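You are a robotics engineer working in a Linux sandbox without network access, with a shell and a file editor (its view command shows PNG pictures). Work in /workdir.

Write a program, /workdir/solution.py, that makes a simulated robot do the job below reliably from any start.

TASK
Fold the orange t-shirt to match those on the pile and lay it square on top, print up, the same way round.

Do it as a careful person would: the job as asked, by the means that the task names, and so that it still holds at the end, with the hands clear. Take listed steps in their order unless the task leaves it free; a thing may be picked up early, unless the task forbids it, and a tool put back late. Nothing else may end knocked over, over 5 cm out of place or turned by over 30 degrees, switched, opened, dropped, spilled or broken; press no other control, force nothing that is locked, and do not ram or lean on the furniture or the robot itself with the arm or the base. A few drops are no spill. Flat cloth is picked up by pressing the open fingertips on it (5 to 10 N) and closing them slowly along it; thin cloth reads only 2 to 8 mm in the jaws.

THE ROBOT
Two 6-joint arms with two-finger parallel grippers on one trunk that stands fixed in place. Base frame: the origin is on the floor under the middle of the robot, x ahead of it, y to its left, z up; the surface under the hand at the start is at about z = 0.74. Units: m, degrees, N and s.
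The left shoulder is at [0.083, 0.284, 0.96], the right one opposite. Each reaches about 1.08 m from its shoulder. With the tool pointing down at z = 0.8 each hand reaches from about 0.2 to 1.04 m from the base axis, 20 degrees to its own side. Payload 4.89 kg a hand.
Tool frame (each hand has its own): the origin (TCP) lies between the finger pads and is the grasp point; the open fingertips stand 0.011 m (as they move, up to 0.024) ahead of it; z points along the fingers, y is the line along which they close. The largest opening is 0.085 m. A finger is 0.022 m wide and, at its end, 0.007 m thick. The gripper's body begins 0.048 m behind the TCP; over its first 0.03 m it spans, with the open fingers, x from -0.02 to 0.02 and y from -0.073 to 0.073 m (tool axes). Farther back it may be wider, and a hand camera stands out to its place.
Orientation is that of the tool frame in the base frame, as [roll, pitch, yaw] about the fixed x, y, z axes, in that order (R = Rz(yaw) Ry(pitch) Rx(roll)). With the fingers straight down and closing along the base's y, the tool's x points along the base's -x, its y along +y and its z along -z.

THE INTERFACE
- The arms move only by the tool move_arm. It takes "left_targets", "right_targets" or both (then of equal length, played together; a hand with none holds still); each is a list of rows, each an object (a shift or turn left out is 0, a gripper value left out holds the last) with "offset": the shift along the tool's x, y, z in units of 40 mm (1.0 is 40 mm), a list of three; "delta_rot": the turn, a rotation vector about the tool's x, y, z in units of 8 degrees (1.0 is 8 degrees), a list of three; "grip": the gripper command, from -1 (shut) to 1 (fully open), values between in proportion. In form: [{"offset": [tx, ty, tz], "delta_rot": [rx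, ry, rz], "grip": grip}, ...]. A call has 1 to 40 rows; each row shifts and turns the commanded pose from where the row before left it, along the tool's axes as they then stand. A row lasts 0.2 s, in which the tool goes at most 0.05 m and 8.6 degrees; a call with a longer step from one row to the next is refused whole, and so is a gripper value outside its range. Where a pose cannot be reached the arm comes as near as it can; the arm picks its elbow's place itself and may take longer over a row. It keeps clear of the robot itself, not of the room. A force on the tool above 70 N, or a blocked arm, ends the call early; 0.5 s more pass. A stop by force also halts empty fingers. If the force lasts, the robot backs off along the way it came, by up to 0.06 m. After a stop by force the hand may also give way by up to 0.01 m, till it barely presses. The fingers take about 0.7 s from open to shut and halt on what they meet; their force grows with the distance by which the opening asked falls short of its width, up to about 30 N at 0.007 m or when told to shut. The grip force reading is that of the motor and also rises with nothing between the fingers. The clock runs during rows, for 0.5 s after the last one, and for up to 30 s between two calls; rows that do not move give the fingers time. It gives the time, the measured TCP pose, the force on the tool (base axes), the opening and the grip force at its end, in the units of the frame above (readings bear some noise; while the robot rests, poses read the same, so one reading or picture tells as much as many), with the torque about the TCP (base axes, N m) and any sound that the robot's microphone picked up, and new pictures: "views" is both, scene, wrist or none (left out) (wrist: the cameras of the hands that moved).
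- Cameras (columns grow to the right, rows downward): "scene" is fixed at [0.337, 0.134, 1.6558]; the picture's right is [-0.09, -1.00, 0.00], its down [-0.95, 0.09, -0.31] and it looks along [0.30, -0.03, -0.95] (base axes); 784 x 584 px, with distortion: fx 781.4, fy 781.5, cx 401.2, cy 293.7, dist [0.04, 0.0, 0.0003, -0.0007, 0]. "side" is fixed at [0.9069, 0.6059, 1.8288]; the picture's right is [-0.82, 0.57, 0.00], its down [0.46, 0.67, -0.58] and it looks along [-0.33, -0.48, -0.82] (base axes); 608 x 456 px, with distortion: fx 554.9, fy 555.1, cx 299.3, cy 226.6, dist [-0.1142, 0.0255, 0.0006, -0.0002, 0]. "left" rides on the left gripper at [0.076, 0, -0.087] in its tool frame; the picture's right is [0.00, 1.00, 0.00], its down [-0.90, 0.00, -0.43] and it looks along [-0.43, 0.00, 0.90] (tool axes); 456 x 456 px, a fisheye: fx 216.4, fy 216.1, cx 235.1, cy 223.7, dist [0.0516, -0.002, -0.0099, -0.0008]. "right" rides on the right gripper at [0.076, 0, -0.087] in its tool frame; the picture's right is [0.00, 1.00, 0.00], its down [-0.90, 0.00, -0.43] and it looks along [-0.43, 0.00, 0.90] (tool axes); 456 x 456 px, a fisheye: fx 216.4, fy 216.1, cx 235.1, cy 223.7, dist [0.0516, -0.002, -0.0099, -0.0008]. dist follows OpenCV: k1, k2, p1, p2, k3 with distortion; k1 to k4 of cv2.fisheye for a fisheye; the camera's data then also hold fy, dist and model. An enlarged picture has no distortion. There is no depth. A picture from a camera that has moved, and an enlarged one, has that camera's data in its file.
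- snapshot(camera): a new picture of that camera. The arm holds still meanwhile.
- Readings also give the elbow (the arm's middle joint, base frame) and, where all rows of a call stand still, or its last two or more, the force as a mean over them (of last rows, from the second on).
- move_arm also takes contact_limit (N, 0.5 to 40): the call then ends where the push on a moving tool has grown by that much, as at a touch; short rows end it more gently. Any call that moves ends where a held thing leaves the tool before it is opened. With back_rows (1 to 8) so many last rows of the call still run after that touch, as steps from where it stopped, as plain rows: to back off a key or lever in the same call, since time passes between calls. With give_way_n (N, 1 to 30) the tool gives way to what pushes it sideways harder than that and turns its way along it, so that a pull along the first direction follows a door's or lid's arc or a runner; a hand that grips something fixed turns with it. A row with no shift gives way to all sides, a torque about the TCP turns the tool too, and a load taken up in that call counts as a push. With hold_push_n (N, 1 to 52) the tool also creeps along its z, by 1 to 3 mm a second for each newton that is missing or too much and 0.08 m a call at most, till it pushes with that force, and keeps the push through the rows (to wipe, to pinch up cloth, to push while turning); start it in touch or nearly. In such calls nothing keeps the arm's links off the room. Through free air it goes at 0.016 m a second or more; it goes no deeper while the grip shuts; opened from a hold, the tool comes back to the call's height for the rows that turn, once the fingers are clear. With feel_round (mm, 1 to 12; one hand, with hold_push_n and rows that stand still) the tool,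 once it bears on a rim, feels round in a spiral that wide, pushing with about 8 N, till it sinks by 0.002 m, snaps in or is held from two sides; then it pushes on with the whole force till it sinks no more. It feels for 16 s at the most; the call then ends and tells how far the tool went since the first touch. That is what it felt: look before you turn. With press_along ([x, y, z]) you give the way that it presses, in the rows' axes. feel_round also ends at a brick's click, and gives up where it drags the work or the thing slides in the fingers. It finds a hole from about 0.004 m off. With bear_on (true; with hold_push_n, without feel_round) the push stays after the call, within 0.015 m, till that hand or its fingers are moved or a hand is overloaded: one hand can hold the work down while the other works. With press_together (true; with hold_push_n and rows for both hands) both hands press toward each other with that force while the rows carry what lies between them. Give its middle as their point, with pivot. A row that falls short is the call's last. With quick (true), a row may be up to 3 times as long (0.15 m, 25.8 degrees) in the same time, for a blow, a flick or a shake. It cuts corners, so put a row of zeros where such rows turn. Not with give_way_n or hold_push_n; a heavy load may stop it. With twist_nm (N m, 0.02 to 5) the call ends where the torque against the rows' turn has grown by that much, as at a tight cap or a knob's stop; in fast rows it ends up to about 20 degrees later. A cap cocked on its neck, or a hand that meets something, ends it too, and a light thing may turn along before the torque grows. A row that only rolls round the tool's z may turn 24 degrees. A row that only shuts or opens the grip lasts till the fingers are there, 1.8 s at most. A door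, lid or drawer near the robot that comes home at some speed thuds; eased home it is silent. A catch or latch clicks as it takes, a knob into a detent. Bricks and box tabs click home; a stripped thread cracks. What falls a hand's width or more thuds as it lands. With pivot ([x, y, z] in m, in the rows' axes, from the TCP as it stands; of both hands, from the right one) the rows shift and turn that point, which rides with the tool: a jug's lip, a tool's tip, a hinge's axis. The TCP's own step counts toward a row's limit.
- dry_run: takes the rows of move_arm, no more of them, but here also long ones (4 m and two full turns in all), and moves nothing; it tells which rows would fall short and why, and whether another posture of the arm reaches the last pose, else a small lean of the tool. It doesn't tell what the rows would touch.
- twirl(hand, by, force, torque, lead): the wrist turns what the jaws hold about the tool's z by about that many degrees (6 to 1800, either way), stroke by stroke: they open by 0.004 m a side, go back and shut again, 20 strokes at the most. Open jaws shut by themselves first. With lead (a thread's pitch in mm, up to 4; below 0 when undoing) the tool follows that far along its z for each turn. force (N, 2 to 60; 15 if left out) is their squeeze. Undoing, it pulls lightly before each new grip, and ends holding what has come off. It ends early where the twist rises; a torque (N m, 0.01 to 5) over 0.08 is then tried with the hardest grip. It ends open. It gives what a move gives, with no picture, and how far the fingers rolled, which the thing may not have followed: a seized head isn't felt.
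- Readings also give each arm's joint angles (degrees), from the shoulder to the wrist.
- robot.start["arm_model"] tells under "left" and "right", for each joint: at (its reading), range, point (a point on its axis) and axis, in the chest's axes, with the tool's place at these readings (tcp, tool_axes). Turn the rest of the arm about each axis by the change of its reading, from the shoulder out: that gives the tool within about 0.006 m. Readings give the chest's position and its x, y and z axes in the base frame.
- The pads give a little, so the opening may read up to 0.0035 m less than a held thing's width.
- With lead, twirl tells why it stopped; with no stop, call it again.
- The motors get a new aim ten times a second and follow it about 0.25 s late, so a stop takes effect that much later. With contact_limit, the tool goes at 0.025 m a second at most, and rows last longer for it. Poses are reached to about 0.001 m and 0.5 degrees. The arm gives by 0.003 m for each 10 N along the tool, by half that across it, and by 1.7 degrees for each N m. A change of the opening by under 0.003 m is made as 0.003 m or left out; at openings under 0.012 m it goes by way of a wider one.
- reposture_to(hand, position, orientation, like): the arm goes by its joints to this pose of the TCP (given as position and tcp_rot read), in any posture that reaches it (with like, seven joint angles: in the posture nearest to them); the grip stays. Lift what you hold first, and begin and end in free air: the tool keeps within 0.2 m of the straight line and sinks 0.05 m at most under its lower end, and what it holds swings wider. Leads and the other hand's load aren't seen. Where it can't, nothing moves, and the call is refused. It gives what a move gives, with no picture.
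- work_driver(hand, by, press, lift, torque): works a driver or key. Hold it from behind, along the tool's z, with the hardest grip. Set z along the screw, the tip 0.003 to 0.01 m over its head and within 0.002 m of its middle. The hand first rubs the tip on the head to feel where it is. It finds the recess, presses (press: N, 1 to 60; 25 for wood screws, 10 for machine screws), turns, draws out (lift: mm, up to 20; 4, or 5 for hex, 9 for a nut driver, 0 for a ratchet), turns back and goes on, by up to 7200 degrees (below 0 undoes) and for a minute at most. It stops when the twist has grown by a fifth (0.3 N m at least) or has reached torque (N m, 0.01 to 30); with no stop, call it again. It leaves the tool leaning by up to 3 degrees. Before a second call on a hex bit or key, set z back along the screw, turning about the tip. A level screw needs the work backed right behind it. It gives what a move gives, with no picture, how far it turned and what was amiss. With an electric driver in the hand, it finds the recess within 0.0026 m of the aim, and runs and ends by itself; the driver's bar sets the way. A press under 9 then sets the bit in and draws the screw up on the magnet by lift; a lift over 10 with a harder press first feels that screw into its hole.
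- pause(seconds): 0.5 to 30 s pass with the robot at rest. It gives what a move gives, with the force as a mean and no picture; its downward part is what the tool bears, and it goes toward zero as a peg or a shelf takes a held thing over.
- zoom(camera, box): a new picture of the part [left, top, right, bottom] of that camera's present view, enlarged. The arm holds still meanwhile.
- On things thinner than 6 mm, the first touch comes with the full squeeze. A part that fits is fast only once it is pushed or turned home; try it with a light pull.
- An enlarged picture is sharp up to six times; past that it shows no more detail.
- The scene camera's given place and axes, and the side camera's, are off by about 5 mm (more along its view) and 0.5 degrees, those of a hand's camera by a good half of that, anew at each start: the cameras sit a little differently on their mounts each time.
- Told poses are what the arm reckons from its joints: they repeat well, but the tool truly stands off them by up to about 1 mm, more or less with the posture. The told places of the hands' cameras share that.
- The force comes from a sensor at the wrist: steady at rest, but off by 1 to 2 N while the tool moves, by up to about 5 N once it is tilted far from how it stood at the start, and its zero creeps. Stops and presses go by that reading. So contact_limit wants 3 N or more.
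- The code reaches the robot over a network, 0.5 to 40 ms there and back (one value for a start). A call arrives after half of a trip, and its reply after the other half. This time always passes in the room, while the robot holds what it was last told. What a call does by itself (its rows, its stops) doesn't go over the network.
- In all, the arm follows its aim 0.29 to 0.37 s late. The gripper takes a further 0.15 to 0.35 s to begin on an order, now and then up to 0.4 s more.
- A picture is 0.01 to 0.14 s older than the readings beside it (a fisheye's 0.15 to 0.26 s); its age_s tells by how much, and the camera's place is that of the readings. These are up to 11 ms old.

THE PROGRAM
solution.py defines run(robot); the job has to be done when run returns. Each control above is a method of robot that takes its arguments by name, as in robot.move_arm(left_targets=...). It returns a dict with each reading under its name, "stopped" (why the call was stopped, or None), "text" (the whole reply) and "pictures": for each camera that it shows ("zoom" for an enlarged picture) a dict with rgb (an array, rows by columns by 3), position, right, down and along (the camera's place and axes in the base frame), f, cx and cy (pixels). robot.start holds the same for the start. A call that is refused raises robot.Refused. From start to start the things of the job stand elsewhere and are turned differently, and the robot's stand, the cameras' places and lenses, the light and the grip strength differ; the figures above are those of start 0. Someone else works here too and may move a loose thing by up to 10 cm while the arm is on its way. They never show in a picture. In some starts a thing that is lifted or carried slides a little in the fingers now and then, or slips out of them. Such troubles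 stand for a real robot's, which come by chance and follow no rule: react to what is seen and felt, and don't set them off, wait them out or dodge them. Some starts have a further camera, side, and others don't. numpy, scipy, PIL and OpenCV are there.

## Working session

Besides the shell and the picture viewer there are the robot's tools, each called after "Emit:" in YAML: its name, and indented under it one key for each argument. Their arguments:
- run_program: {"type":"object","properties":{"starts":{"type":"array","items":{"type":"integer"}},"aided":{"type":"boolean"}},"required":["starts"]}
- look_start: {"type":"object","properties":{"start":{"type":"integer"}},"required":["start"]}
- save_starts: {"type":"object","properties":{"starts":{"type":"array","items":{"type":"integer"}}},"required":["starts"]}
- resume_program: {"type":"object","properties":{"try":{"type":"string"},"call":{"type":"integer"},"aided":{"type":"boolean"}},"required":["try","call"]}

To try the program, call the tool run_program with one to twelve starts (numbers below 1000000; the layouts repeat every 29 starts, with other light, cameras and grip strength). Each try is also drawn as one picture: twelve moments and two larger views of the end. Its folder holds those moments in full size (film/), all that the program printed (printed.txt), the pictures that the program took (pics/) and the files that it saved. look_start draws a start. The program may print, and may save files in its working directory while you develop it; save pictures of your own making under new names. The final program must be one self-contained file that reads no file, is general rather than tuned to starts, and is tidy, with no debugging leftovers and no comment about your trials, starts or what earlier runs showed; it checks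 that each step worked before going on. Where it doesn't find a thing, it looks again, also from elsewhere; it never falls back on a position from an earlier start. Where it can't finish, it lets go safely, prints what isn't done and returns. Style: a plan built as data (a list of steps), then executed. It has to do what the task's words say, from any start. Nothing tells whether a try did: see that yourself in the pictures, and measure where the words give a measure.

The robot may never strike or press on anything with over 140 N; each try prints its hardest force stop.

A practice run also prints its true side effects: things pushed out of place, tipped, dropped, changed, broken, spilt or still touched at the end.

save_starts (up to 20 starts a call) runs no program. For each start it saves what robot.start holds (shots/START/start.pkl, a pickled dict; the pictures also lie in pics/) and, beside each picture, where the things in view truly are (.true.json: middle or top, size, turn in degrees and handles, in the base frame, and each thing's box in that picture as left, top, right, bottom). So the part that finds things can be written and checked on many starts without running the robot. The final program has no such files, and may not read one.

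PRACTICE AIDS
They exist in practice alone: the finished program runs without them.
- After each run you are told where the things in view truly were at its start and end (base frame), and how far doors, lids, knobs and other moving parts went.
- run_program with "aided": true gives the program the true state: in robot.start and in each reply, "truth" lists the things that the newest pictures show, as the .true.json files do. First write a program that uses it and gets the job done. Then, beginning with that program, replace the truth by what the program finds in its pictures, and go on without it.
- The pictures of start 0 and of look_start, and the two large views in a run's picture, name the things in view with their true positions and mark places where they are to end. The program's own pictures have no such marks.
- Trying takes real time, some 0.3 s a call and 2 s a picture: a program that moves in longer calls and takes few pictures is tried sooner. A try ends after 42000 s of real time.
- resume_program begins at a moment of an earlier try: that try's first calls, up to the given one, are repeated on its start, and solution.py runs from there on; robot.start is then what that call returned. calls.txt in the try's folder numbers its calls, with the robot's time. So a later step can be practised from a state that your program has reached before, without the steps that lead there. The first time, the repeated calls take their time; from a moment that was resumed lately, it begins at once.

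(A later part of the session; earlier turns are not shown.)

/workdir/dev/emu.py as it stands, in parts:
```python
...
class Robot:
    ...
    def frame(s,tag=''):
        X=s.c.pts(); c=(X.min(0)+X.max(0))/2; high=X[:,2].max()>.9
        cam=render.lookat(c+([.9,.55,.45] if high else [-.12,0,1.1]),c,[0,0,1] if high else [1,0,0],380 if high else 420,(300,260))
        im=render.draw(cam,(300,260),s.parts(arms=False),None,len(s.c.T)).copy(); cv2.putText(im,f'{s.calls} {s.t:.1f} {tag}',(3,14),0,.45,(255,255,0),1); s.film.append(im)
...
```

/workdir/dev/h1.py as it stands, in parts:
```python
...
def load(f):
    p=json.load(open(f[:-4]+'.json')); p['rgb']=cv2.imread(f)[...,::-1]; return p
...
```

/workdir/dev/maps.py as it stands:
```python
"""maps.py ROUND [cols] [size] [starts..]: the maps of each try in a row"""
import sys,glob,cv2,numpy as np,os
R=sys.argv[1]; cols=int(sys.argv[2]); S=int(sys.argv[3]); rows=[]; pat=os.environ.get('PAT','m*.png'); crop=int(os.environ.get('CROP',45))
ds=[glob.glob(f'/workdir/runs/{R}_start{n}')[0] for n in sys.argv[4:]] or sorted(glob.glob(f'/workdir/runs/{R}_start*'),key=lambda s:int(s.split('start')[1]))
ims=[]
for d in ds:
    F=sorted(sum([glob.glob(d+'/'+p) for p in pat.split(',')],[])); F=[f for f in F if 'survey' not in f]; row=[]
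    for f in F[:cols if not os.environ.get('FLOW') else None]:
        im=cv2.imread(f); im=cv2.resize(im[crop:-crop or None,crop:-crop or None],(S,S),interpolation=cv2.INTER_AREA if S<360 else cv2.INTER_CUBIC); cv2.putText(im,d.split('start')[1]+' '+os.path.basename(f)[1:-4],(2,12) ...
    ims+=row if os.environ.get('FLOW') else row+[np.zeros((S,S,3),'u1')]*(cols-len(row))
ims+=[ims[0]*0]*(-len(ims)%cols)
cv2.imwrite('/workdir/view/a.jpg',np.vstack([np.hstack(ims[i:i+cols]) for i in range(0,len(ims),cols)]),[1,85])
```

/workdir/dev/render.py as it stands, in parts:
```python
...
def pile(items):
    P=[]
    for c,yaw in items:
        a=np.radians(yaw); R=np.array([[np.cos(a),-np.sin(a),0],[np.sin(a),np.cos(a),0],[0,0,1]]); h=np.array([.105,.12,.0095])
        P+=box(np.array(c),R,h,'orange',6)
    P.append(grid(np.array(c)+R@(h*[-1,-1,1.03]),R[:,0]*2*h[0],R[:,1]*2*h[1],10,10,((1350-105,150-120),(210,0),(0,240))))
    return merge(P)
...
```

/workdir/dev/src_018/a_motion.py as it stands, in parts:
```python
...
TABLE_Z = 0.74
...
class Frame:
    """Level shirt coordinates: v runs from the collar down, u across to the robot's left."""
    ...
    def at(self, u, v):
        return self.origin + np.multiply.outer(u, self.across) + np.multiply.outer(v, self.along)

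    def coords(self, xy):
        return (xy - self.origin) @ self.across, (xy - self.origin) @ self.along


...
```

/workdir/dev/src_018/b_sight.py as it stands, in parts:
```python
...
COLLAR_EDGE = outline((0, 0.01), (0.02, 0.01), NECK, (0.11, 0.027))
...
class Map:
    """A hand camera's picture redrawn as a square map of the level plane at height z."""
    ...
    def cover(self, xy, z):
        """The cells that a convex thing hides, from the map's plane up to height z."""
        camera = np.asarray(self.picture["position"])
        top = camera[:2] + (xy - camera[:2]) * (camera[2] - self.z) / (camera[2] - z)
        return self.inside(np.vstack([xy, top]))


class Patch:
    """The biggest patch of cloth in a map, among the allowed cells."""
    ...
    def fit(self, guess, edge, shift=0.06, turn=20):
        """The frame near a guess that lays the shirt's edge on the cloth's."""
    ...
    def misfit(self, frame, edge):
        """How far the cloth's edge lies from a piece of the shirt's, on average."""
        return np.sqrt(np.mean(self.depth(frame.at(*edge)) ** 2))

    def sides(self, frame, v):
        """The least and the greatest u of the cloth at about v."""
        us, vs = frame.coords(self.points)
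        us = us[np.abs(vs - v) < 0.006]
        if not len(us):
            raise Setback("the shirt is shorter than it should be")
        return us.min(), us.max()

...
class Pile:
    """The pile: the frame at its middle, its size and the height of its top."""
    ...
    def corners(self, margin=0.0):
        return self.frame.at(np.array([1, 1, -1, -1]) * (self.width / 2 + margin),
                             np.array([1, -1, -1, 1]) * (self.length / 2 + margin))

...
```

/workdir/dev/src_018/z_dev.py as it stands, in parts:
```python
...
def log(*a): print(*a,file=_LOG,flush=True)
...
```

Emit:
run_program:
  starts: [2,6,59,61,63,66,68,69,71,73,77,79]
  aided: true

```text
start 2: the program ran to its end; ended at 325 s after 172 calls; force stops 0; side effects: show pile was pushed out of place; show tee is still touched; picture: runs/018_start2/film.png
truly, at the start (base frame, m): orange t-shirt middle [0.691, -0.075, 0.766], its own corners (two of the hem, then the upper outer ends) [[0.631, -0.078, 0.746], [0.672, -0.043, 0.742], [0.688, -0.11, 0.741], [0.739, 0.063, 0.747]], the middle of its top edge [0.742, -0.053, 0.742], 20% lying open; folded orange t-shirt middle [0.795, -0.507, 0.792], turned -95.0 degrees; folded orange t-shirt middle [0.799, -0.505, 0.771], turned -94.0 degrees; folded orange t-shirt middle [0.793, -0.513, 0.75], turned -97.0 degrees
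truly, at the end (base frame, m): orange t-shirt middle [0.661, 0.157, 0.748], its own corners (two of the hem, then the upper outer ends) [[0.645, -0.019, 0.746], [0.833, -0.026, 0.742], [0.57, -0.019, 0.75], [0.708, 0.339, 0.75]], the middle of its top edge [0.518, 0.267, 0.742], 59% lying open
Couldn't check the pile: the shirt isn't folded neatly.
Couldn't see that the hem lies open: the shirt hasn't come open.

start 6: the program ran to its end; ended at 301 s after 162 calls; force stops 0; side effects: show tee is still touched; picture: runs/018_start6/film.png
truly, at the start (base frame, m): orange t-shirt middle [0.735, -0.163, 0.766], its own corners (two of the hem, then the upper outer ends) [[0.789, -0.138, 0.746], [0.765, -0.186, 0.742], [0.724, -0.13, 0.741], [0.743, -0.309, 0.747]], the middle of its top edge [0.696, -0.203, 0.742], 21% lying open; folded orange t-shirt middle [0.69, 0.235, 0.792], turned 64.0 degrees; folded orange t-shirt middle [0.685, 0.23, 0.771], turned 65.0 degrees; folded orange t-shirt middle [0.692, 0.232, 0.75], turned 62.0 degrees
truly, at the end (base frame, m): orange t-shirt middle [0.68, -0.159, 0.747], its own corners (two of the hem, then the upper outer ends) [[0.823, -0.415, 0.742], [0.594, -0.318, 0.742], [0.58, 0.003, 0.748], [0.533, -0.25, 0.749]], the middle of its top edge [0.592, 0.017, 0.755], 54% lying open
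Couldn't check the pile: the shirt isn't folded neatly.
Couldn't take the opposite tip: the left hand can't get at the shirt.

start 59: the program ran to its end; ended at 173 s after 103 calls; force stops 0; side effects: none; picture: runs/018_start59/film.png
truly, at the start (base frame, m): orange t-shirt middle [0.744, 0.036, 0.766], its own corners (two of the hem, then the upper outer ends) [[0.796, 0.067, 0.746], [0.776, 0.017, 0.742], [0.73, 0.068, 0.741], [0.766, -0.108, 0.747]], the middle of its top edge [0.71, -0.007, 0.742], 20% lying open; folded orange t-shirt middle [0.693, 0.375, 0.792], turned 119.0 degrees; folded orange t-shirt middle [0.692, 0.369, 0.771], turned 120.0 degrees; folded orange t-shirt middle [0.693, 0.377, 0.75], turned 118.0 degrees
truly, at the end (base frame, m): orange t-shirt middle [0.71, 0.377, 0.816], its own corners (two of the hem, then the upper outer ends) [[0.644, 0.281, 0.809], [0.58, 0.355, 0.811], [0.695, 0.386, 0.81], [0.717, 0.337, 0.822]], the middle of its top edge [0.598, 0.32, 0.804], 26% lying open
The shirt is folded and lies on the pile.

start 61: the program ran to its end; ended at 200 s after 113 calls; force stops 0; side effects: none; picture: runs/018_start61/film.png
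truly, at the start (base frame, m): orange t-shirt middle [0.732, 0.102, 0.766], its own corners (two of the hem, then the upper outer ends) [[0.684, 0.068, 0.746], [0.699, 0.119, 0.742], [0.749, 0.072, 0.741], [0.699, 0.244, 0.747]], the middle of its top edge [0.763, 0.149, 0.742], 20% lying open; folded orange t-shirt middle [0.652, -0.329, 0.792], turned -102.0 degrees; folded orange t-shirt middle [0.656, -0.333, 0.771], turned -100.0 degrees; folded orange t-shirt middle [0.65, -0.337, 0.75], turned -103.0 degrees
truly, at the end (base frame, m): orange t-shirt middle [0.657, -0.326, 0.816], its own corners (two of the hem, then the upper outer ends) [[0.782, -0.277, 0.802], [0.738, -0.403, 0.825], [0.654, -0.372, 0.819], [0.697, -0.286, 0.811]], the middle of its top edge [0.77, -0.361, 0.798], 26% lying open
The shirt is folded and lies on the pile.

start 63: the program ran to its end; ended at 201 s after 112 calls; force stops 0; side effects: none; picture: runs/018_start63/film.png
truly, at the start (base frame, m): orange t-shirt middle [0.58, -0.025, 0.766], its own corners (two of the hem, then the upper outer ends) [[0.529, -0.057, 0.746], [0.548, -0.006, 0.742], [0.595, -0.057, 0.741], [0.555, 0.119, 0.747]], the middle of its top edge [0.613, 0.019, 0.742], 20% lying open; folded orange t-shirt middle [0.619, -0.285, 0.792], turned -74.0 degrees; folded orange t-shirt middle [0.624, -0.274, 0.771], turned -73.0 degrees; folded orange t-shirt middle [0.62, -0.28, 0.75], turned -75.0 degrees
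truly, at the end (base frame, m): orange t-shirt middle [0.61, -0.286, 0.814], its own corners (two of the hem, then the upper outer ends) [[0.697, -0.164, 0.808], [0.753, -0.311, 0.811], [0.641, -0.331, 0.813], [0.615, -0.252, 0.808]], the middle of its top edge [0.716, -0.237, 0.805], 29% lying open
The shirt is folded and lies on the pile.

start 66: the program ran to its end; ended at 202 s after 112 calls; force stops 0; side effects: none; picture: runs/018_start66/film.png
truly, at the start (base frame, m): orange t-shirt middle [0.7, -0.035, 0.766], its own corners (two of the hem, then the upper outer ends) [[0.643, -0.049, 0.746], [0.676, -0.007, 0.742], [0.705, -0.069, 0.741], [0.72, 0.11, 0.747]], the middle of its top edge [0.746, -0.002, 0.742], 21% lying open; folded orange t-shirt middle [0.741, -0.305, 0.792], turned -111.0 degrees; folded orange t-shirt middle [0.747, -0.304, 0.771], turned -109.0 degrees; folded orange t-shirt middle [0.74, -0.306, 0.75], turned -112.0 degrees
truly, at the end (base frame, m): orange t-shirt middle [0.739, -0.304, 0.816], its own corners (two of the hem, then the upper outer ends) [[0.855, -0.272, 0.804], [0.796, -0.381, 0.808], [0.756, -0.328, 0.811], [0.753, -0.273, 0.808]], the middle of its top edge [0.859, -0.355, 0.792], 29% lying open
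The shirt is folded and lies on the pile.

start 68: the program ran to its end; ended at 192 s after 112 calls; force stops 0; side effects: none; picture: runs/018_start68/film.png
truly, at the start (base frame, m): orange t-shirt middle [0.749, 0.018, 0.766], its own corners (two of the hem, then the upper outer ends) [[0.69, 0.017, 0.746], [0.732, 0.05, 0.742], [0.746, -0.017, 0.741], [0.802, 0.154, 0.747]], the middle of its top edge [0.801, 0.039, 0.742], 20% lying open; folded orange t-shirt middle [0.78, -0.391, 0.792], turned -81.0 degrees; folded orange t-shirt middle [0.786, -0.38, 0.771], turned -80.0 degrees; folded orange t-shirt middle [0.782, -0.387, 0.75], turned -83.0 degrees
truly, at the end (base frame, m): orange t-shirt middle [0.777, -0.382, 0.816], its own corners (two of the hem, then the upper outer ends) [[0.866, -0.333, 0.814], [0.888, -0.459, 0.804], [0.811, -0.386, 0.807], [0.804, -0.339, 0.811]], the middle of its top edge [0.89, -0.358, 0.804], 27% lying open
The shirt is folded and lies on the pile.

start 69: the program ran to its end; ended at 200 s after 113 calls; force stops 0; side effects: none; picture: runs/018_start69/film.png
truly, at the start (base frame, m): orange t-shirt middle [0.756, 0.066, 0.766], its own corners (two of the hem, then the upper outer ends) [[0.696, 0.067, 0.746], [0.739, 0.099, 0.742], [0.752, 0.031, 0.741], [0.814, 0.2, 0.747]], the middle of its top edge [0.808, 0.085, 0.742], 20% lying open; folded orange t-shirt middle [0.758, -0.233, 0.792], turned -89.0 degrees; folded orange t-shirt middle [0.766, -0.226, 0.771], turned -88.0 degrees; folded orange t-shirt middle [0.757, -0.234, 0.75], turned -91.0 degrees
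truly, at the end (base frame, m): orange t-shirt middle [0.752, -0.234, 0.816], its own corners (two of the hem, then the upper outer ends) [[0.857, -0.172, 0.804], [0.849, -0.322, 0.807], [0.763, -0.28, 0.814], [0.77, -0.196, 0.826]], the middle of its top edge [0.879, -0.24, 0.803], 28% lying open
The shirt is folded and lies on the pile.

start 71: the program ran to its end; ended at 188 s after 103 calls; force stops 0; side effects: none; picture: runs/018_start71/film.png
truly, at the start (base frame, m): orange t-shirt middle [0.755, -0.04, 0.766], its own corners (two of the hem, then the upper outer ends) [[0.815, -0.032, 0.746], [0.777, -0.07, 0.742], [0.754, -0.005, 0.741], [0.72, -0.182, 0.747]], the middle of its top edge [0.707, -0.067, 0.742], 20% lying open; folded orange t-shirt middle [0.657, 0.411, 0.792], turned 86.0 degrees; folded orange t-shirt middle [0.653, 0.408, 0.771], turned 87.0 degrees; folded orange t-shirt middle [0.659, 0.416, 0.75], turned 85.0 degrees
truly, at the end (base frame, m): orange t-shirt middle [0.681, 0.406, 0.815], its own corners (two of the hem, then the upper outer ends) [[0.551, 0.353, 0.809], [0.555, 0.48, 0.814], [0.681, 0.421, 0.815], [0.693, 0.38, 0.807]], the middle of its top edge [0.564, 0.415, 0.81], 26% lying open; folded orange t-shirt middle [0.658, 0.411, 0.792], turned 86.0 degrees; folded orange t-shirt middle [0.653, 0.408, 0.771], turned 87.0 degrees
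The shirt is folded and lies on the pile.

start 73: the program ran to its end; ended at 338 s after 156 calls; force stops 0; side effects: none; picture: runs/018_start73/film.png
truly, at the start (base frame, m): orange t-shirt middle [0.747, 0.092, 0.766], its own corners (two of the hem, then the upper outer ends) [[0.689, 0.077, 0.746], [0.721, 0.12, 0.742], [0.752, 0.058, 0.741], [0.765, 0.237, 0.747]], the middle of its top edge [0.792, 0.125, 0.742], 20% lying open; folded orange t-shirt middle [0.739, -0.34, 0.792], turned -104.0 degrees; folded orange t-shirt middle [0.744, -0.344, 0.771], turned -103.0 degrees; folded orange t-shirt middle [0.737, -0.346, 0.75], turned -106.0 degrees
truly, at the end (base frame, m): orange t-shirt middle [0.76, 0.092, 0.745], its own corners (two of the hem, then the upper outer ends) [[1.009, -0.087, 0.744], [1.013, 0.257, 0.753], [0.662, 0.266, 0.741], [0.67, -0.09, 0.748]], the middle of its top edge [0.541, 0.095, 0.742], 90% lying open; folded orange t-shirt middle [0.744, -0.344, 0.771], turned -103.0 degrees; folded orange t-shirt middle [0.739, -0.34, 0.792], turned -104.0 degrees; folded orange t-shirt middle [0.737, -0.346, 0.75], turned -106.0 degrees
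Couldn't fold the hem up: the shirt is shorter than it should be.
Couldn't see that the hem lies open: the shirt hasn't come open.

start 77: the program ran to its end; ended at 182 s after 102 calls; force stops 0; side effects: none; picture: runs/018_start77/film.png
truly, at the start (base frame, m): orange t-shirt middle [0.724, -0.078, 0.766], its own corners (two of the hem, then the upper outer ends) [[0.784, -0.075, 0.746], [0.743, -0.11, 0.742], [0.727, -0.043, 0.741], [0.675, -0.216, 0.747]], the middle of its top edge [0.673, -0.1, 0.742], 21% lying open; folded orange t-shirt middle [0.684, 0.288, 0.792], turned 83.0 degrees; folded orange t-shirt middle [0.679, 0.288, 0.771], turned 84.0 degrees; folded orange t-shirt middle [0.685, 0.295, 0.75], turned 82.0 degrees
truly, at the end (base frame, m): orange t-shirt middle [0.705, 0.285, 0.815], its own corners (two of the hem, then the upper outer ends) [[0.582, 0.212, 0.808], [0.601, 0.343, 0.808], [0.659, 0.339, 0.813], [0.671, 0.236, 0.811]], the middle of its top edge [0.583, 0.314, 0.804], 26% lying open
The shirt is folded and lies on the pile.

start 79: the program ran to its end; ended at 176 s after 103 calls; force stops 0; side effects: none; picture: runs/018_start79/film.png
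truly, at the start (base frame, m): orange t-shirt middle [0.779, -0.101, 0.766], its own corners (two of the hem, then the upper outer ends) [[0.831, -0.071, 0.746], [0.811, -0.12, 0.742], [0.765, -0.069, 0.741], [0.8, -0.245, 0.747]], the middle of its top edge [0.745, -0.144, 0.742], 21% lying open; folded orange t-shirt middle [0.7, 0.32, 0.792], turned 105.0 degrees; folded orange t-shirt middle [0.695, 0.309, 0.771], turned 106.0 degrees; folded orange t-shirt middle [0.698, 0.316, 0.75], turned 103.0 degrees
truly, at the end (base frame, m): orange t-shirt middle [0.711, 0.319, 0.815], its own corners (two of the hem, then the upper outer ends) [[0.646, 0.236, 0.807], [0.598, 0.347, 0.816], [0.671, 0.324, 0.808], [0.694, 0.278, 0.81]], the middle of its top edge [0.592, 0.298, 0.804], 27% lying open
The shirt is folded and lies on the pile.
```

```bash
cd /workdir; for d in runs/018_start*; do echo $d $(grep "^     tee" $d/log.txt | tail -4 | awk '{printf "%s ",$NF}'); grep -E "bundle \[|stack \[|pushed|SETBACK|OFF" $d/log.txt | cut -c1-170; done; python3 dev/fin.py 018 3 480 59 61 63 66 68 69 71 77 79
```

```text
runs/018_start2 1.005 0.787 0.776 0.776
     pushed [0.021, 0.219] [0.013, 0.209] 7.5
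     bundle [0.102, -0.099, 0.008, 0.234]
     stack [0.01, 0.011, 0.007] gear [0.007, -0.01] turn 1.0 out [0.011, -0.0, 0.008, 0.004]
SETBACK check_stack the shirt isn't folded neatly None
SETBACK see_hem the shirt hasn't come open take a tip
runs/018_start59 0.847 0.847 0.843 0.843
     bundle [0.094, -0.09, -0.008, 0.234]
     stack [0.007, 0.009, 0.004] gear [-0.002, 0.007] turn -3.5 out [-0.004, 0.005, -0.0, 0.009]
     stack [0.006, 0.008, 0.006] gear [-0.002, 0.006] turn -4.0 out [-0.005, 0.006, 0.001, 0.008]
runs/018_start6 0.833 0.833 0.992 0.778
     bundle [0.098, -0.108, 0.015, 0.25]
     stack [0.008, 0.013, 0.005] gear [0.008, -0.004] turn 0.0 out [0.013, 0.007, 0.004, 0.005]
SETBACK check_stack the shirt isn't folded neatly None
SETBACK take_opposite_tip the left hand can't get at the shirt None
runs/018_start61 0.842 0.842 0.84 0.84
     bundle [0.102, -0.094, 0.012, 0.228]
     stack [0.012, 0.012, 0.004] gear [-0.007, -0.012] turn -3.5 out [-0.002, -0.003, 0.012, -0.006]
     stack [0.012, 0.011, 0.004] gear [-0.005, -0.012] turn -3.5 out [0.0, -0.006, 0.011, -0.006]
runs/018_start63 0.839 0.839 0.839 0.839
     bundle [0.105, -0.104, -0.003, 0.24]
     stack [0.012, 0.017, 0.003] gear [0.009, 0.012] turn 8.0 out [0.017, 0.001, 0.005, 0.01]
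     stack [0.011, 0.016, 0.003] gear [0.008, 0.011] turn 7.5 out [0.016, 0.001, 0.005, 0.009]
runs/018_start66 0.841 0.841 0.839 0.839
     bundle [0.098, -0.097, 0.008, 0.236]
     stack [0.013, 0.013, 0.007] gear [-0.005, -0.013] turn -2.0 out [0.003, 0.005, 0.013, 0.0]
     stack [0.012, 0.011, 0.007] gear [-0.004, -0.012] turn -1.5 out [0.003, 0.004, 0.011, 0.001]
runs/018_start68 0.846 0.846 0.844 0.844
     bundle [0.102, -0.102, 0.018, 0.232]
     stack [0.018, 0.01, 0.005] gear [0.018, -0.003] turn 1.5 out [0.01, 0.0, 0.002, -0.003]
     stack [0.015, 0.009, 0.003] gear [0.015, -0.004] turn 0.5 out [0.009, -0.002, 0.004, -0.003]
runs/018_start69 0.844 0.844 0.84 0.84
     bundle [0.096, -0.098, 0.006, 0.234]
     stack [0.006, 0.004, 0.005] gear [-0.003, -0.006] turn -4.5 out [-0.002, 0.004, 0.004, 0.002]
     stack [0.007, 0.004, 0.003] gear [-0.003, -0.007] turn -4.5 out [0.0, 0.002, 0.004, 0.002]
runs/018_start71 0.841 0.841 0.84 0.84
     bundle [0.103, -0.098, -0.011, 0.238]
     stack [0.025, 0.018, 0.005] gear [-0.003, 0.025] turn 0.5 out [0.001, 0.004, -0.008, 0.018]
SETBACK check_stack the shirt doesn't lie square on the pile None
     stack [0.025, 0.016, 0.006] gear [-0.001, 0.025] turn 0.5 out [-0.002, 0.003, -0.006, 0.016]
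runs/018_start73 0.779 0.996 0.777 0.78
SETBACK fold_hem the shirt is shorter than it should be None
SETBACK see_hem the shirt hasn't come open take a tip
runs/018_start77 0.843 0.843 0.839 0.839
     bundle [0.091, -0.103, -0.0, 0.237]
     stack [0.007, 0.017, 0.009] gear [0.007, 0.006] turn -3.0 out [0.001, 0.004, -0.008, 0.017]
     stack [0.009, 0.017, 0.008] gear [0.009, 0.007] turn -3.0 out [0.001, 0.004, -0.008, 0.017]
runs/018_start79 0.839 0.839 0.837 0.837
     bundle [0.096, -0.104, 0.011, 0.252]
     stack [0.008, 0.011, 0.007] gear [0.008, 0.003] turn -1.5 out [0.005, 0.005, -0.001, 0.011]
     stack [0.005, 0.011, 0.007] gear [0.005, 0.003] turn -2.0 out [0.003, 0.006, -0.001, 0.011]
```

View /workdir/view/a.jpg

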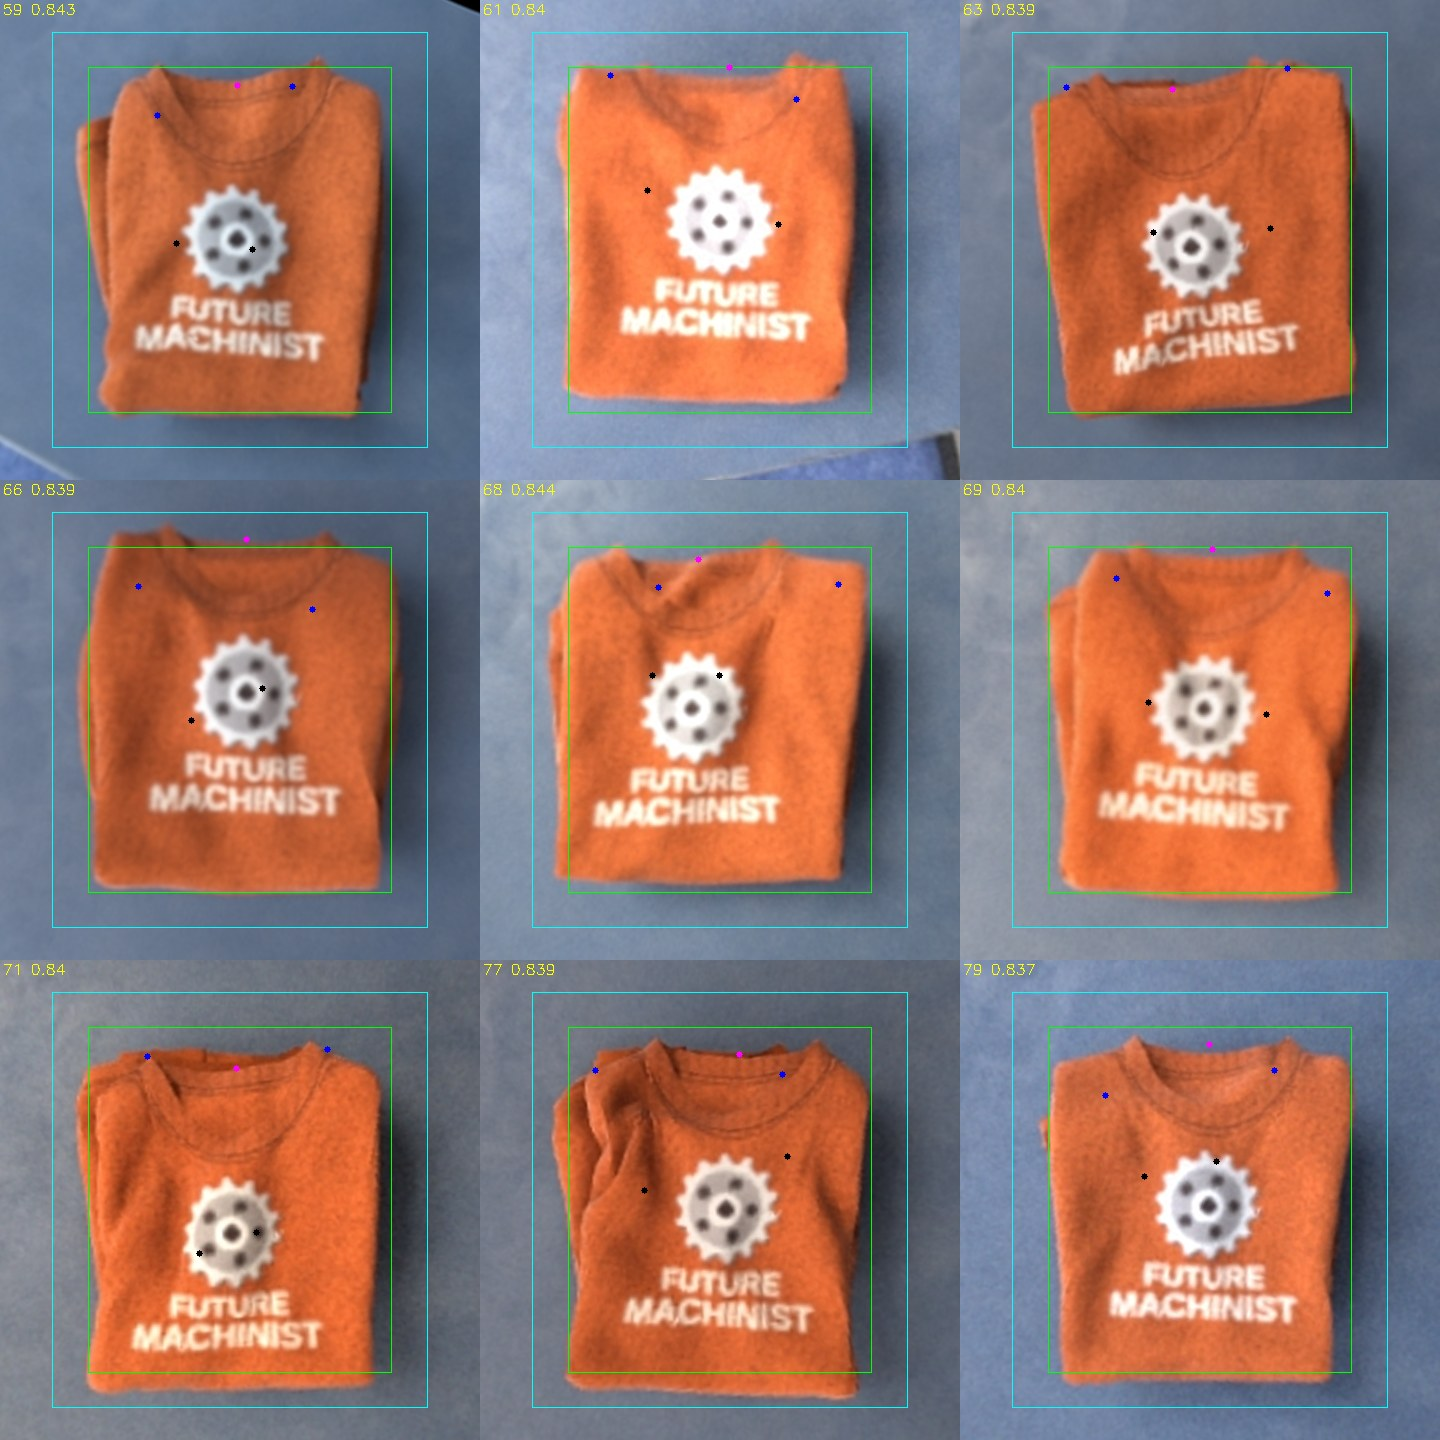

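```bash
cd /workdir; FLOW=1 CROP=20 python3 dev/maps.py 018 7 240 73 6 2; grep -B14 -A3 "SETBACK fold_hem" runs/018_start73/log.txt | cut -c1-200; grep -B22 -A3 "SETBACK take_opp" runs/018_start6/log.txt | cut -c1-200
```

```text
#69 [4581] t=145.3 n=8 R [0.578, 0.039, 0.78] F[0.0, -1.0, 0.0] w4.4/4 
#70 [4653] t=147.0 n=3 R [0.579, 0.079, 0.782] F[0.0, -1.0, -0.0] w22.4/0 
#71 [4709] t=148.8 n=2 R [0.579, 0.079, 0.872] F[0.0, -0.0, -1.0] w40.4/0 
#72 [4719] t=151.6 n=9 L [0.779, 0.12, 1.177] F[-1.0, 0.0, -0.0] w84.8/0 R [0.451, -0.52, 1.149] F[0.0, 0.0, -0.0] w85.3/0 
#73 snapshot {'camera': 'left'}
     rect [[1.018, 0.035, 0.742], [0.99, 0.2, 0.745], [0.526, 0.136, 0.743], [0.53, 0.006, 0.754]]
     tee [[0.994, 0.139, 0.759], [0.996, 0.11, 0.756], [0.663, 0.038, 0.764], [0.666, 0.098, 0.768]] [0.536, 0.051, 0.742] 0.787
     area 0.0824 print 0.0000 [0.771, 0.084]
== fold_hem
#74 [4724] t=152.8 n=2 L [0.78, 0.122, 1.178] F[-1.0, -0.0, 0.0] w84.8/0 R [0.451, -0.52, 1.15] F[0.0, 0.0, -0.0] w85.3/0 
#75 snapshot {'camera': 'left'}
     rect [[1.018, 0.035, 0.742], [0.99, 0.2, 0.745], [0.526, 0.136, 0.743], [0.53, 0.006, 0.754]]
     tee [[0.994, 0.139, 0.759], [0.996, 0.11, 0.756], [0.663, 0.038, 0.764], [0.666, 0.098, 0.768]] [0.536, 0.051, 0.742] 0.787
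     area 0.0829 print 0.0000 [0.771, 0.083]
SETBACK fold_hem the shirt is shorter than it should be None
#76 [4732] t=155.0 n=7 L [0.45, 0.52, 1.149] F[-0.0, 0.0, 0.0] w84.8/0 R [0.45, -0.52, 1.15] F[0.0, 0.0, -0.0] w85.3/0 
== find_shirt
#77 [4738] t=157.1 n=7 L [0.45, 0.52, 1.15] F[-1.0, -0.0, 0.0] w84.8/0 R [0.819, -0.177, 1.073] F[0.0, -1.0, 0.0] w85.3/0 
     area 0.0273 print 0.0019 [0.662, -0.222]
== take_tip
#115 [6573] t=206.0 n=5 L [0.451, 0.52, 1.149] F[1.0, -0.0, 0.0] w84.7/0 R [0.738, -0.224, 1.103] F[-0.0, -1.0, -0.0] w84.7/0 
#116 snapshot {'camera': 'right'}
     rect [[0.555, -0.234, 0.753], [0.761, -0.284, 0.779], [0.764, -0.196, 0.754], [0.59, -0.15, 0.776]]
     tee [[0.606, -0.226, 0.743], [0.651, -0.25, 0.743], [0.676, -0.242, 0.768], [0.638, -0.217, 0.777]] [0.639, -0.236, 0.745] 0.818
     area 0.0279 print 0.0026 [0.663, -0.223]
     hem None
     bites {'right': ([0.76, -0.271], 47)}
#117 [6581] t=208.5 n=3 R [0.76, -0.273, 0.874] F[0.0, -0.0, -0.0] w35.7/0 
#118 [6647] t=210.8 n=5 R [0.761, -0.271, 0.771] F[-3.0, 3.0, 21.0] w13.9/4 
#119 [6711] t=212.4 n=2 R [0.761, -0.271, 0.771] F[-2.0, 1.0, 16.0] w3.7/16 
== take_opposite_tip
#120 [6766] t=214.9 n=9 R [0.702, -0.174, 1.103] F[0.0, -0.0, -1.0] w3.1/14 
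#121 [6827] t=217.2 n=8 R [0.587, 0.019, 1.38] F[0.0, 0.0, -1.0] w3.1/14 
#122 [6895] t=219.6 n=9 R [0.715, -0.31, 1.237] F[0.0, -0.0, 0.0] w3.1/13 
#123 [6942] t=221.9 n=8 R [0.808, -0.565, 1.008] F[-0.0, -1.0, -1.0] w3.1/14 
#124 [6985] t=224.4 n=9 L [0.718, -0.129, 1.016] F[-1.0, 0.0, -0.0] w84.7/0 
#125 snapshot {'camera': 'left'}
     rect [[0.746, -0.389, 0.749], [0.744, -0.6, 0.786], [0.879, -0.634, 0.806], [0.845, -0.451, 0.743]]
     tee [[0.743, -0.522, 0.742], [0.786, -0.595, 0.755], [0.814, -0.564, 0.811], [0.756, -0.395, 0.741]] [0.818, -0.594, 0.752] 0.996
     area 0.0246 print 0.0000 [0.798, -0.507]
SETBACK take_opposite_tip the left hand can't get at the shirt None
#126 [7051] t=227.9 n=9 L [0.451, 0.52, 1.151] F[-0.0, 0.0, -1.0] w84.7/0 
#127 [7115] t=231.2 n=13 R [0.572, -0.297, 1.262] F[1.0, -1.0, -0.0] w3.1/14 
#128 [7182] t=234.2 n=12 R [0.688, -0.212, 0.792] F[-0.0, -0.0, 1.0] w3.1/14 
```

View /workdir/view/a.jpg

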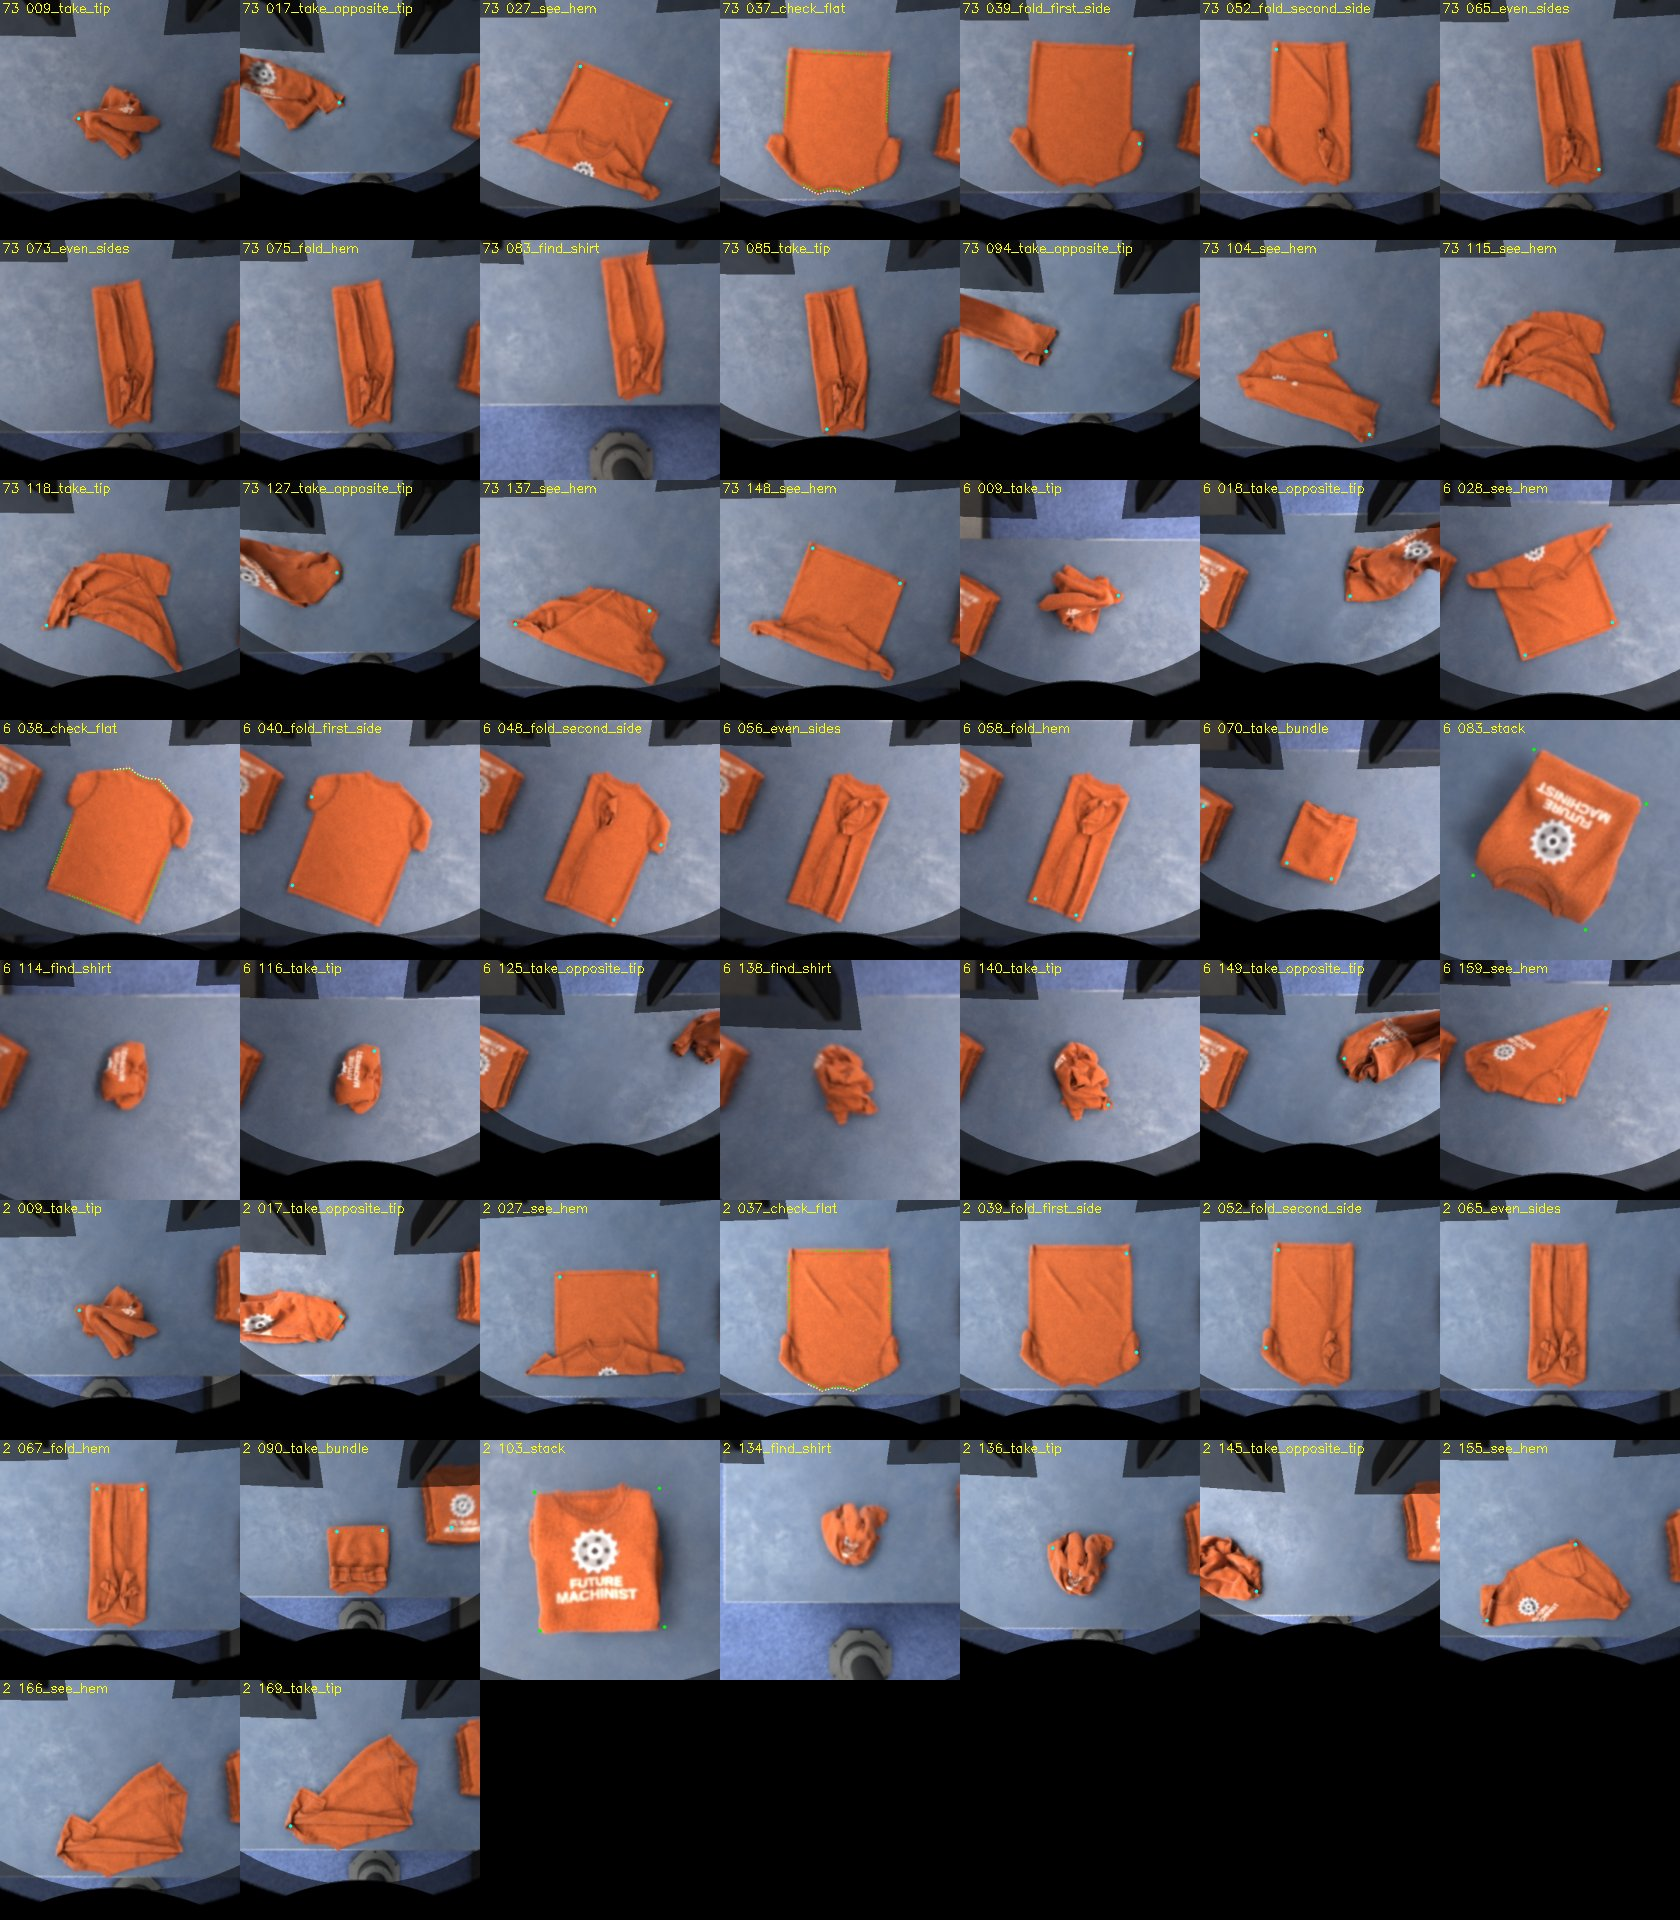

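```bash
cd /workdir; sed -n '/== fold_second_side/,/== even_sides/p' runs/018_start73/log.txt | cut -c1-180 | grep -v rect; python3 - <<'E'
import glob,re,numpy as np
for d in sorted(glob.glob('runs/01[678]_start*')):
    L=open(d+'/log.txt').read(); N=[]
    for st in ('fold_first_side','fold_second_side','even_sides','take_bundle'):
        i=L.find('== '+st)
        m=re.search(r'tee (\[\[.*\]\]) (\[.*?\]) ',L[i:]) if i>0 else None
        if m: N.append(np.array(eval(m[2]))[:2])
    ev=L[L.find('== even_sides'):L.find('== fold_hem')].count('bites')
    print(d[5:],[int(1e3*np.linalg.norm(b-a)) for a,b in zip(N,N[1:])],'fix'*ev,end=' | ')
E
```

```text
== fold_second_side
#51 [3192] t=106.4 n=10 L [0.779, 0.121, 1.178] F[-0.0, 0.0, -0.0] w85.3/0 R [0.45, -0.52, 1.15] F[0.0, 0.0, -0.0] w85.3/0 
#52 snapshot {'camera': 'left'}
     tee [[1.011, 0.266, 0.742], [0.998, 0.093, 0.756], [0.666, 0.066, 0.761], [0.679, 0.314, 0.748]] [0.536, 0.102, 0.742] 0.773
     area 0.1314 print 0.0000 [0.766, 0.139]
#53 [3201] t=108.8 n=3 L [0.916, 0.294, 1.185] F[-1.0, -0.0, -0.0] w85.3/0 R [0.45, -0.52, 1.15] F[0.0, 0.0, 0.0] w85.3/0 
     bites {'right': ([0.694, 0.321], -2)}
#54 [3208] t=111.5 n=10 R [0.662, 0.305, 0.872] F[1.0, 0.0, -0.0] w35.2/0 
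#55 [3312] t=114.6 n=5 R [0.691, 0.318, 0.769] F[1.0, -1.0, 5.0] w10.8/1 
#56 [3405] t=116.4 n=2 R [0.691, 0.318, 0.769] F[0.0, -0.0, 3.0] w4.8/30 
#57 [3519] t=118.7 n=3 R [0.693, 0.309, 0.775] F[2.0, 0.0, -1.0] w4.8/30 
     bites {'left': ([0.985, 0.251], -2)}
#58 [3683] t=121.8 n=4 L [0.972, 0.254, 0.874] F[-1.0, -0.0, 0.0] w35.6/0 
#59 [3831] t=125.0 n=5 L [0.983, 0.252, 0.767] F[-1.0, -1.0, 5.0] w9.6/1 
#60 [3934] t=127.0 n=2 L [0.983, 0.252, 0.767] F[-1.0, -1.0, 3.0] w3.6/29 
#61 [4056] t=129.3 n=8 L [0.976, 0.153, 0.783] F[-1.0, -0.0, -0.0] w3.6/29 R [0.682, 0.1, 0.78] F[2.0, 1.0, 0.0] w4.8/30 
#62 [4179] t=131.3 n=3 L [0.972, 0.114, 0.784] F[-1.0, 0.0, -0.0] w22.4/0 R [0.679, 0.06, 0.782] F[2.0, 1.0, -0.0] w21.6/0 
#63 [4251] t=133.1 n=2 L [0.968, 0.116, 0.875] F[-0.0, -0.0, -1.0] w40.4/0 R [0.679, 0.061, 0.871] F[2.0, 0.0, -1.0] w40.4/0 
== even_sides
016_start11 [7, 5, 3]  | 016_start13 [11, 7, 3]  | 016_start16 [11]  | 016_start19 [3, 4, 13]  | 016_start2 []  | 016_start26 [11, 15, 12]  | 016_start4 [9, 18, 6]  | 016_start5 [9, 15, 4]  | 016_start6 [6, 12, 5]  | 016_start7 []  | 016_start8 []  | 016_start9 [13, 18, 5]  | 017_start29 [14, 16, 0]  | 017_start31 [6, 11, 1]  | 017_start36 [10, 6, 3]  | 017_start43 [7, 10, 4]  | 017_start47 [10, 15, 1]  | 017_start49 [10, 16, 10]  | 017_start50 [3, 8, 9]  | 017_start51 [5, 6, 11]  | 017_start52 [5, 10, 11]  | 017_start53 [11, 12, 10]  | 017_start54 [9, 11, 1]  | 017_start57 [11, 18, 14]  | 018_start2 [2, 16, 4]  | 018_start59 [4, 7, 8]  | 018_start6 [5, 5, 11]  | 018_start61 [8, 13, 1]  | 018_start63 [9, 11, 11]  | 018_start66 [13, 10, 3]  | 018_start68 [4, 13, 2]  | 018_start69 [11, 12, 1]  | 018_start71 [5, 2, 8]  | 018_start73 [11, 42] fix | 018_start77 [6, 8, 9]  | 018_start79 [7, 7, 9]  | 
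```

```bash
cd /workdir; cat > dev/strip.py <<'E'
import glob,re,sys,numpy as np
sys.path.insert(0,'/workdir/dev')
from fin import *
T=[]
for R in sys.argv[1:]:
  rows=[]
  for d in sorted(glob.glob(f'/workdir/runs/{R}_start*')):
    L=open(d+'/log.txt').read(); m=re.search(r'shirt (\[.*?\]) (\S+)\n== (open_sleeves\n[^=]*== )?fold_first',L)
    if not m: continue
    fr=Frame(np.array(eval(m[1])),float(m[2])); a=re.search(r'\]\] pile (\[.*?\]) (\S+)',L); pile=Pile(Frame(np.array(eval(a[1])),float(a[2])),.215,.24,.8); s=1 if pile.frame.origin[1]>0 else -1
    row=[]
    for st in ('fold_first_side','fold_second_side','even_sides'):
        F=sorted(glob.glob(d+f'/m*_{st}.png'))
        if not F: break
        n=int(F[0].split('/m')[-1][:3]); P=[x for x in glob.glob(d+f'/pics/{n:03d}_*.png') if 'left' in x or 'right' in x]
        pl=Map(load(P[0]),fr.at(0,.23),.45,TABLE_Z+.007); c=Patch(pl,~pl.cover(pile.corners(.012),pile.top))
        nf=c.fit(fr,COLLAR_EDGE,.04,12); nu=s*fr.coords(nf.origin)[0]
        E=lambda vs:np.sort(s*np.mean([c.sides(fr,v) for v in vs],axis=0))[::-1]
        ch,he=E((.07,.11,.15,.19)),E((.38,.43))
        if st=='fold_first_side': row+=[nu]
        if st=='fold_second_side': row+=[nu,ch[0]-nu,he[0],he[1]]
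        if st=='even_sides': row+=[nu,ch[0]-nu,nu-ch[1],ch[0]-ch[1],he[0],he[1],he[0]-he[1],c.misfit(nf,COLLAR_EDGE)]
    if len(row)==13: rows.append(row); print('%-12s'%d.split('/')[-1],'%4d'%fr.angle,' '.join('%4.0f'%(1e3*x)+' |'*(i in (0,4)) for i,x in enumerate(row)))
  for f in (np.mean,np.std): print(' '*17,' '.join('%4.0f'%(1e3*x)+' |'*(i in (0,4)) for i,x in enumerate(f(rows,axis=0))))
E
echo "                  neck | neck half1 hem1 hem2 | neck half1 half2 width hem1 hem2 hemw misfit"; python3 dev/strip.py 016 017 018
```

```text
                  neck | neck half1 hem1 hem2 | neck half1 half2 width hem1 hem2 hemw misfitTraceback (most recent call last):
  File "/workdir/dev/strip.py", line 16, in <module>
    pl=Map(load(P[0]),fr.at(0,.23),.45,TABLE_Z+.007); c=Patch(pl,~pl.cover(pile.corners(.012),pile.top))
                ~^^^
IndexError: list index out of range
```

```bash
cd /workdir; sed -i "s/P=\[x for x in glob.glob(d+f'\/pics\/{n:03d}_\*.png')/P=[x for k in (n,n+1,n-1) for x in glob.glob(d+f'\/pics\/{k:03d}_*.png')/" dev/strip.py; echo "                  neck | neck half1 hem1 hem2 | neck half1 half2 width hem1 hem2 hemw misfit"; python3 dev/strip.py 017 018
```

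```text
                  neck | neck half1 hem1 hem2 | neck half1 half2 width hem1 hem2 hemw misfitTraceback (most recent call last):
  File "/workdir/dev/strip.py", line 16, in <module>
    pl=Map(load(P[0]),fr.at(0,.23),.45,TABLE_Z+.007); c=Patch(pl,~pl.cover(pile.corners(.012),pile.top))
                ~^^^
IndexError: list index out of range
```

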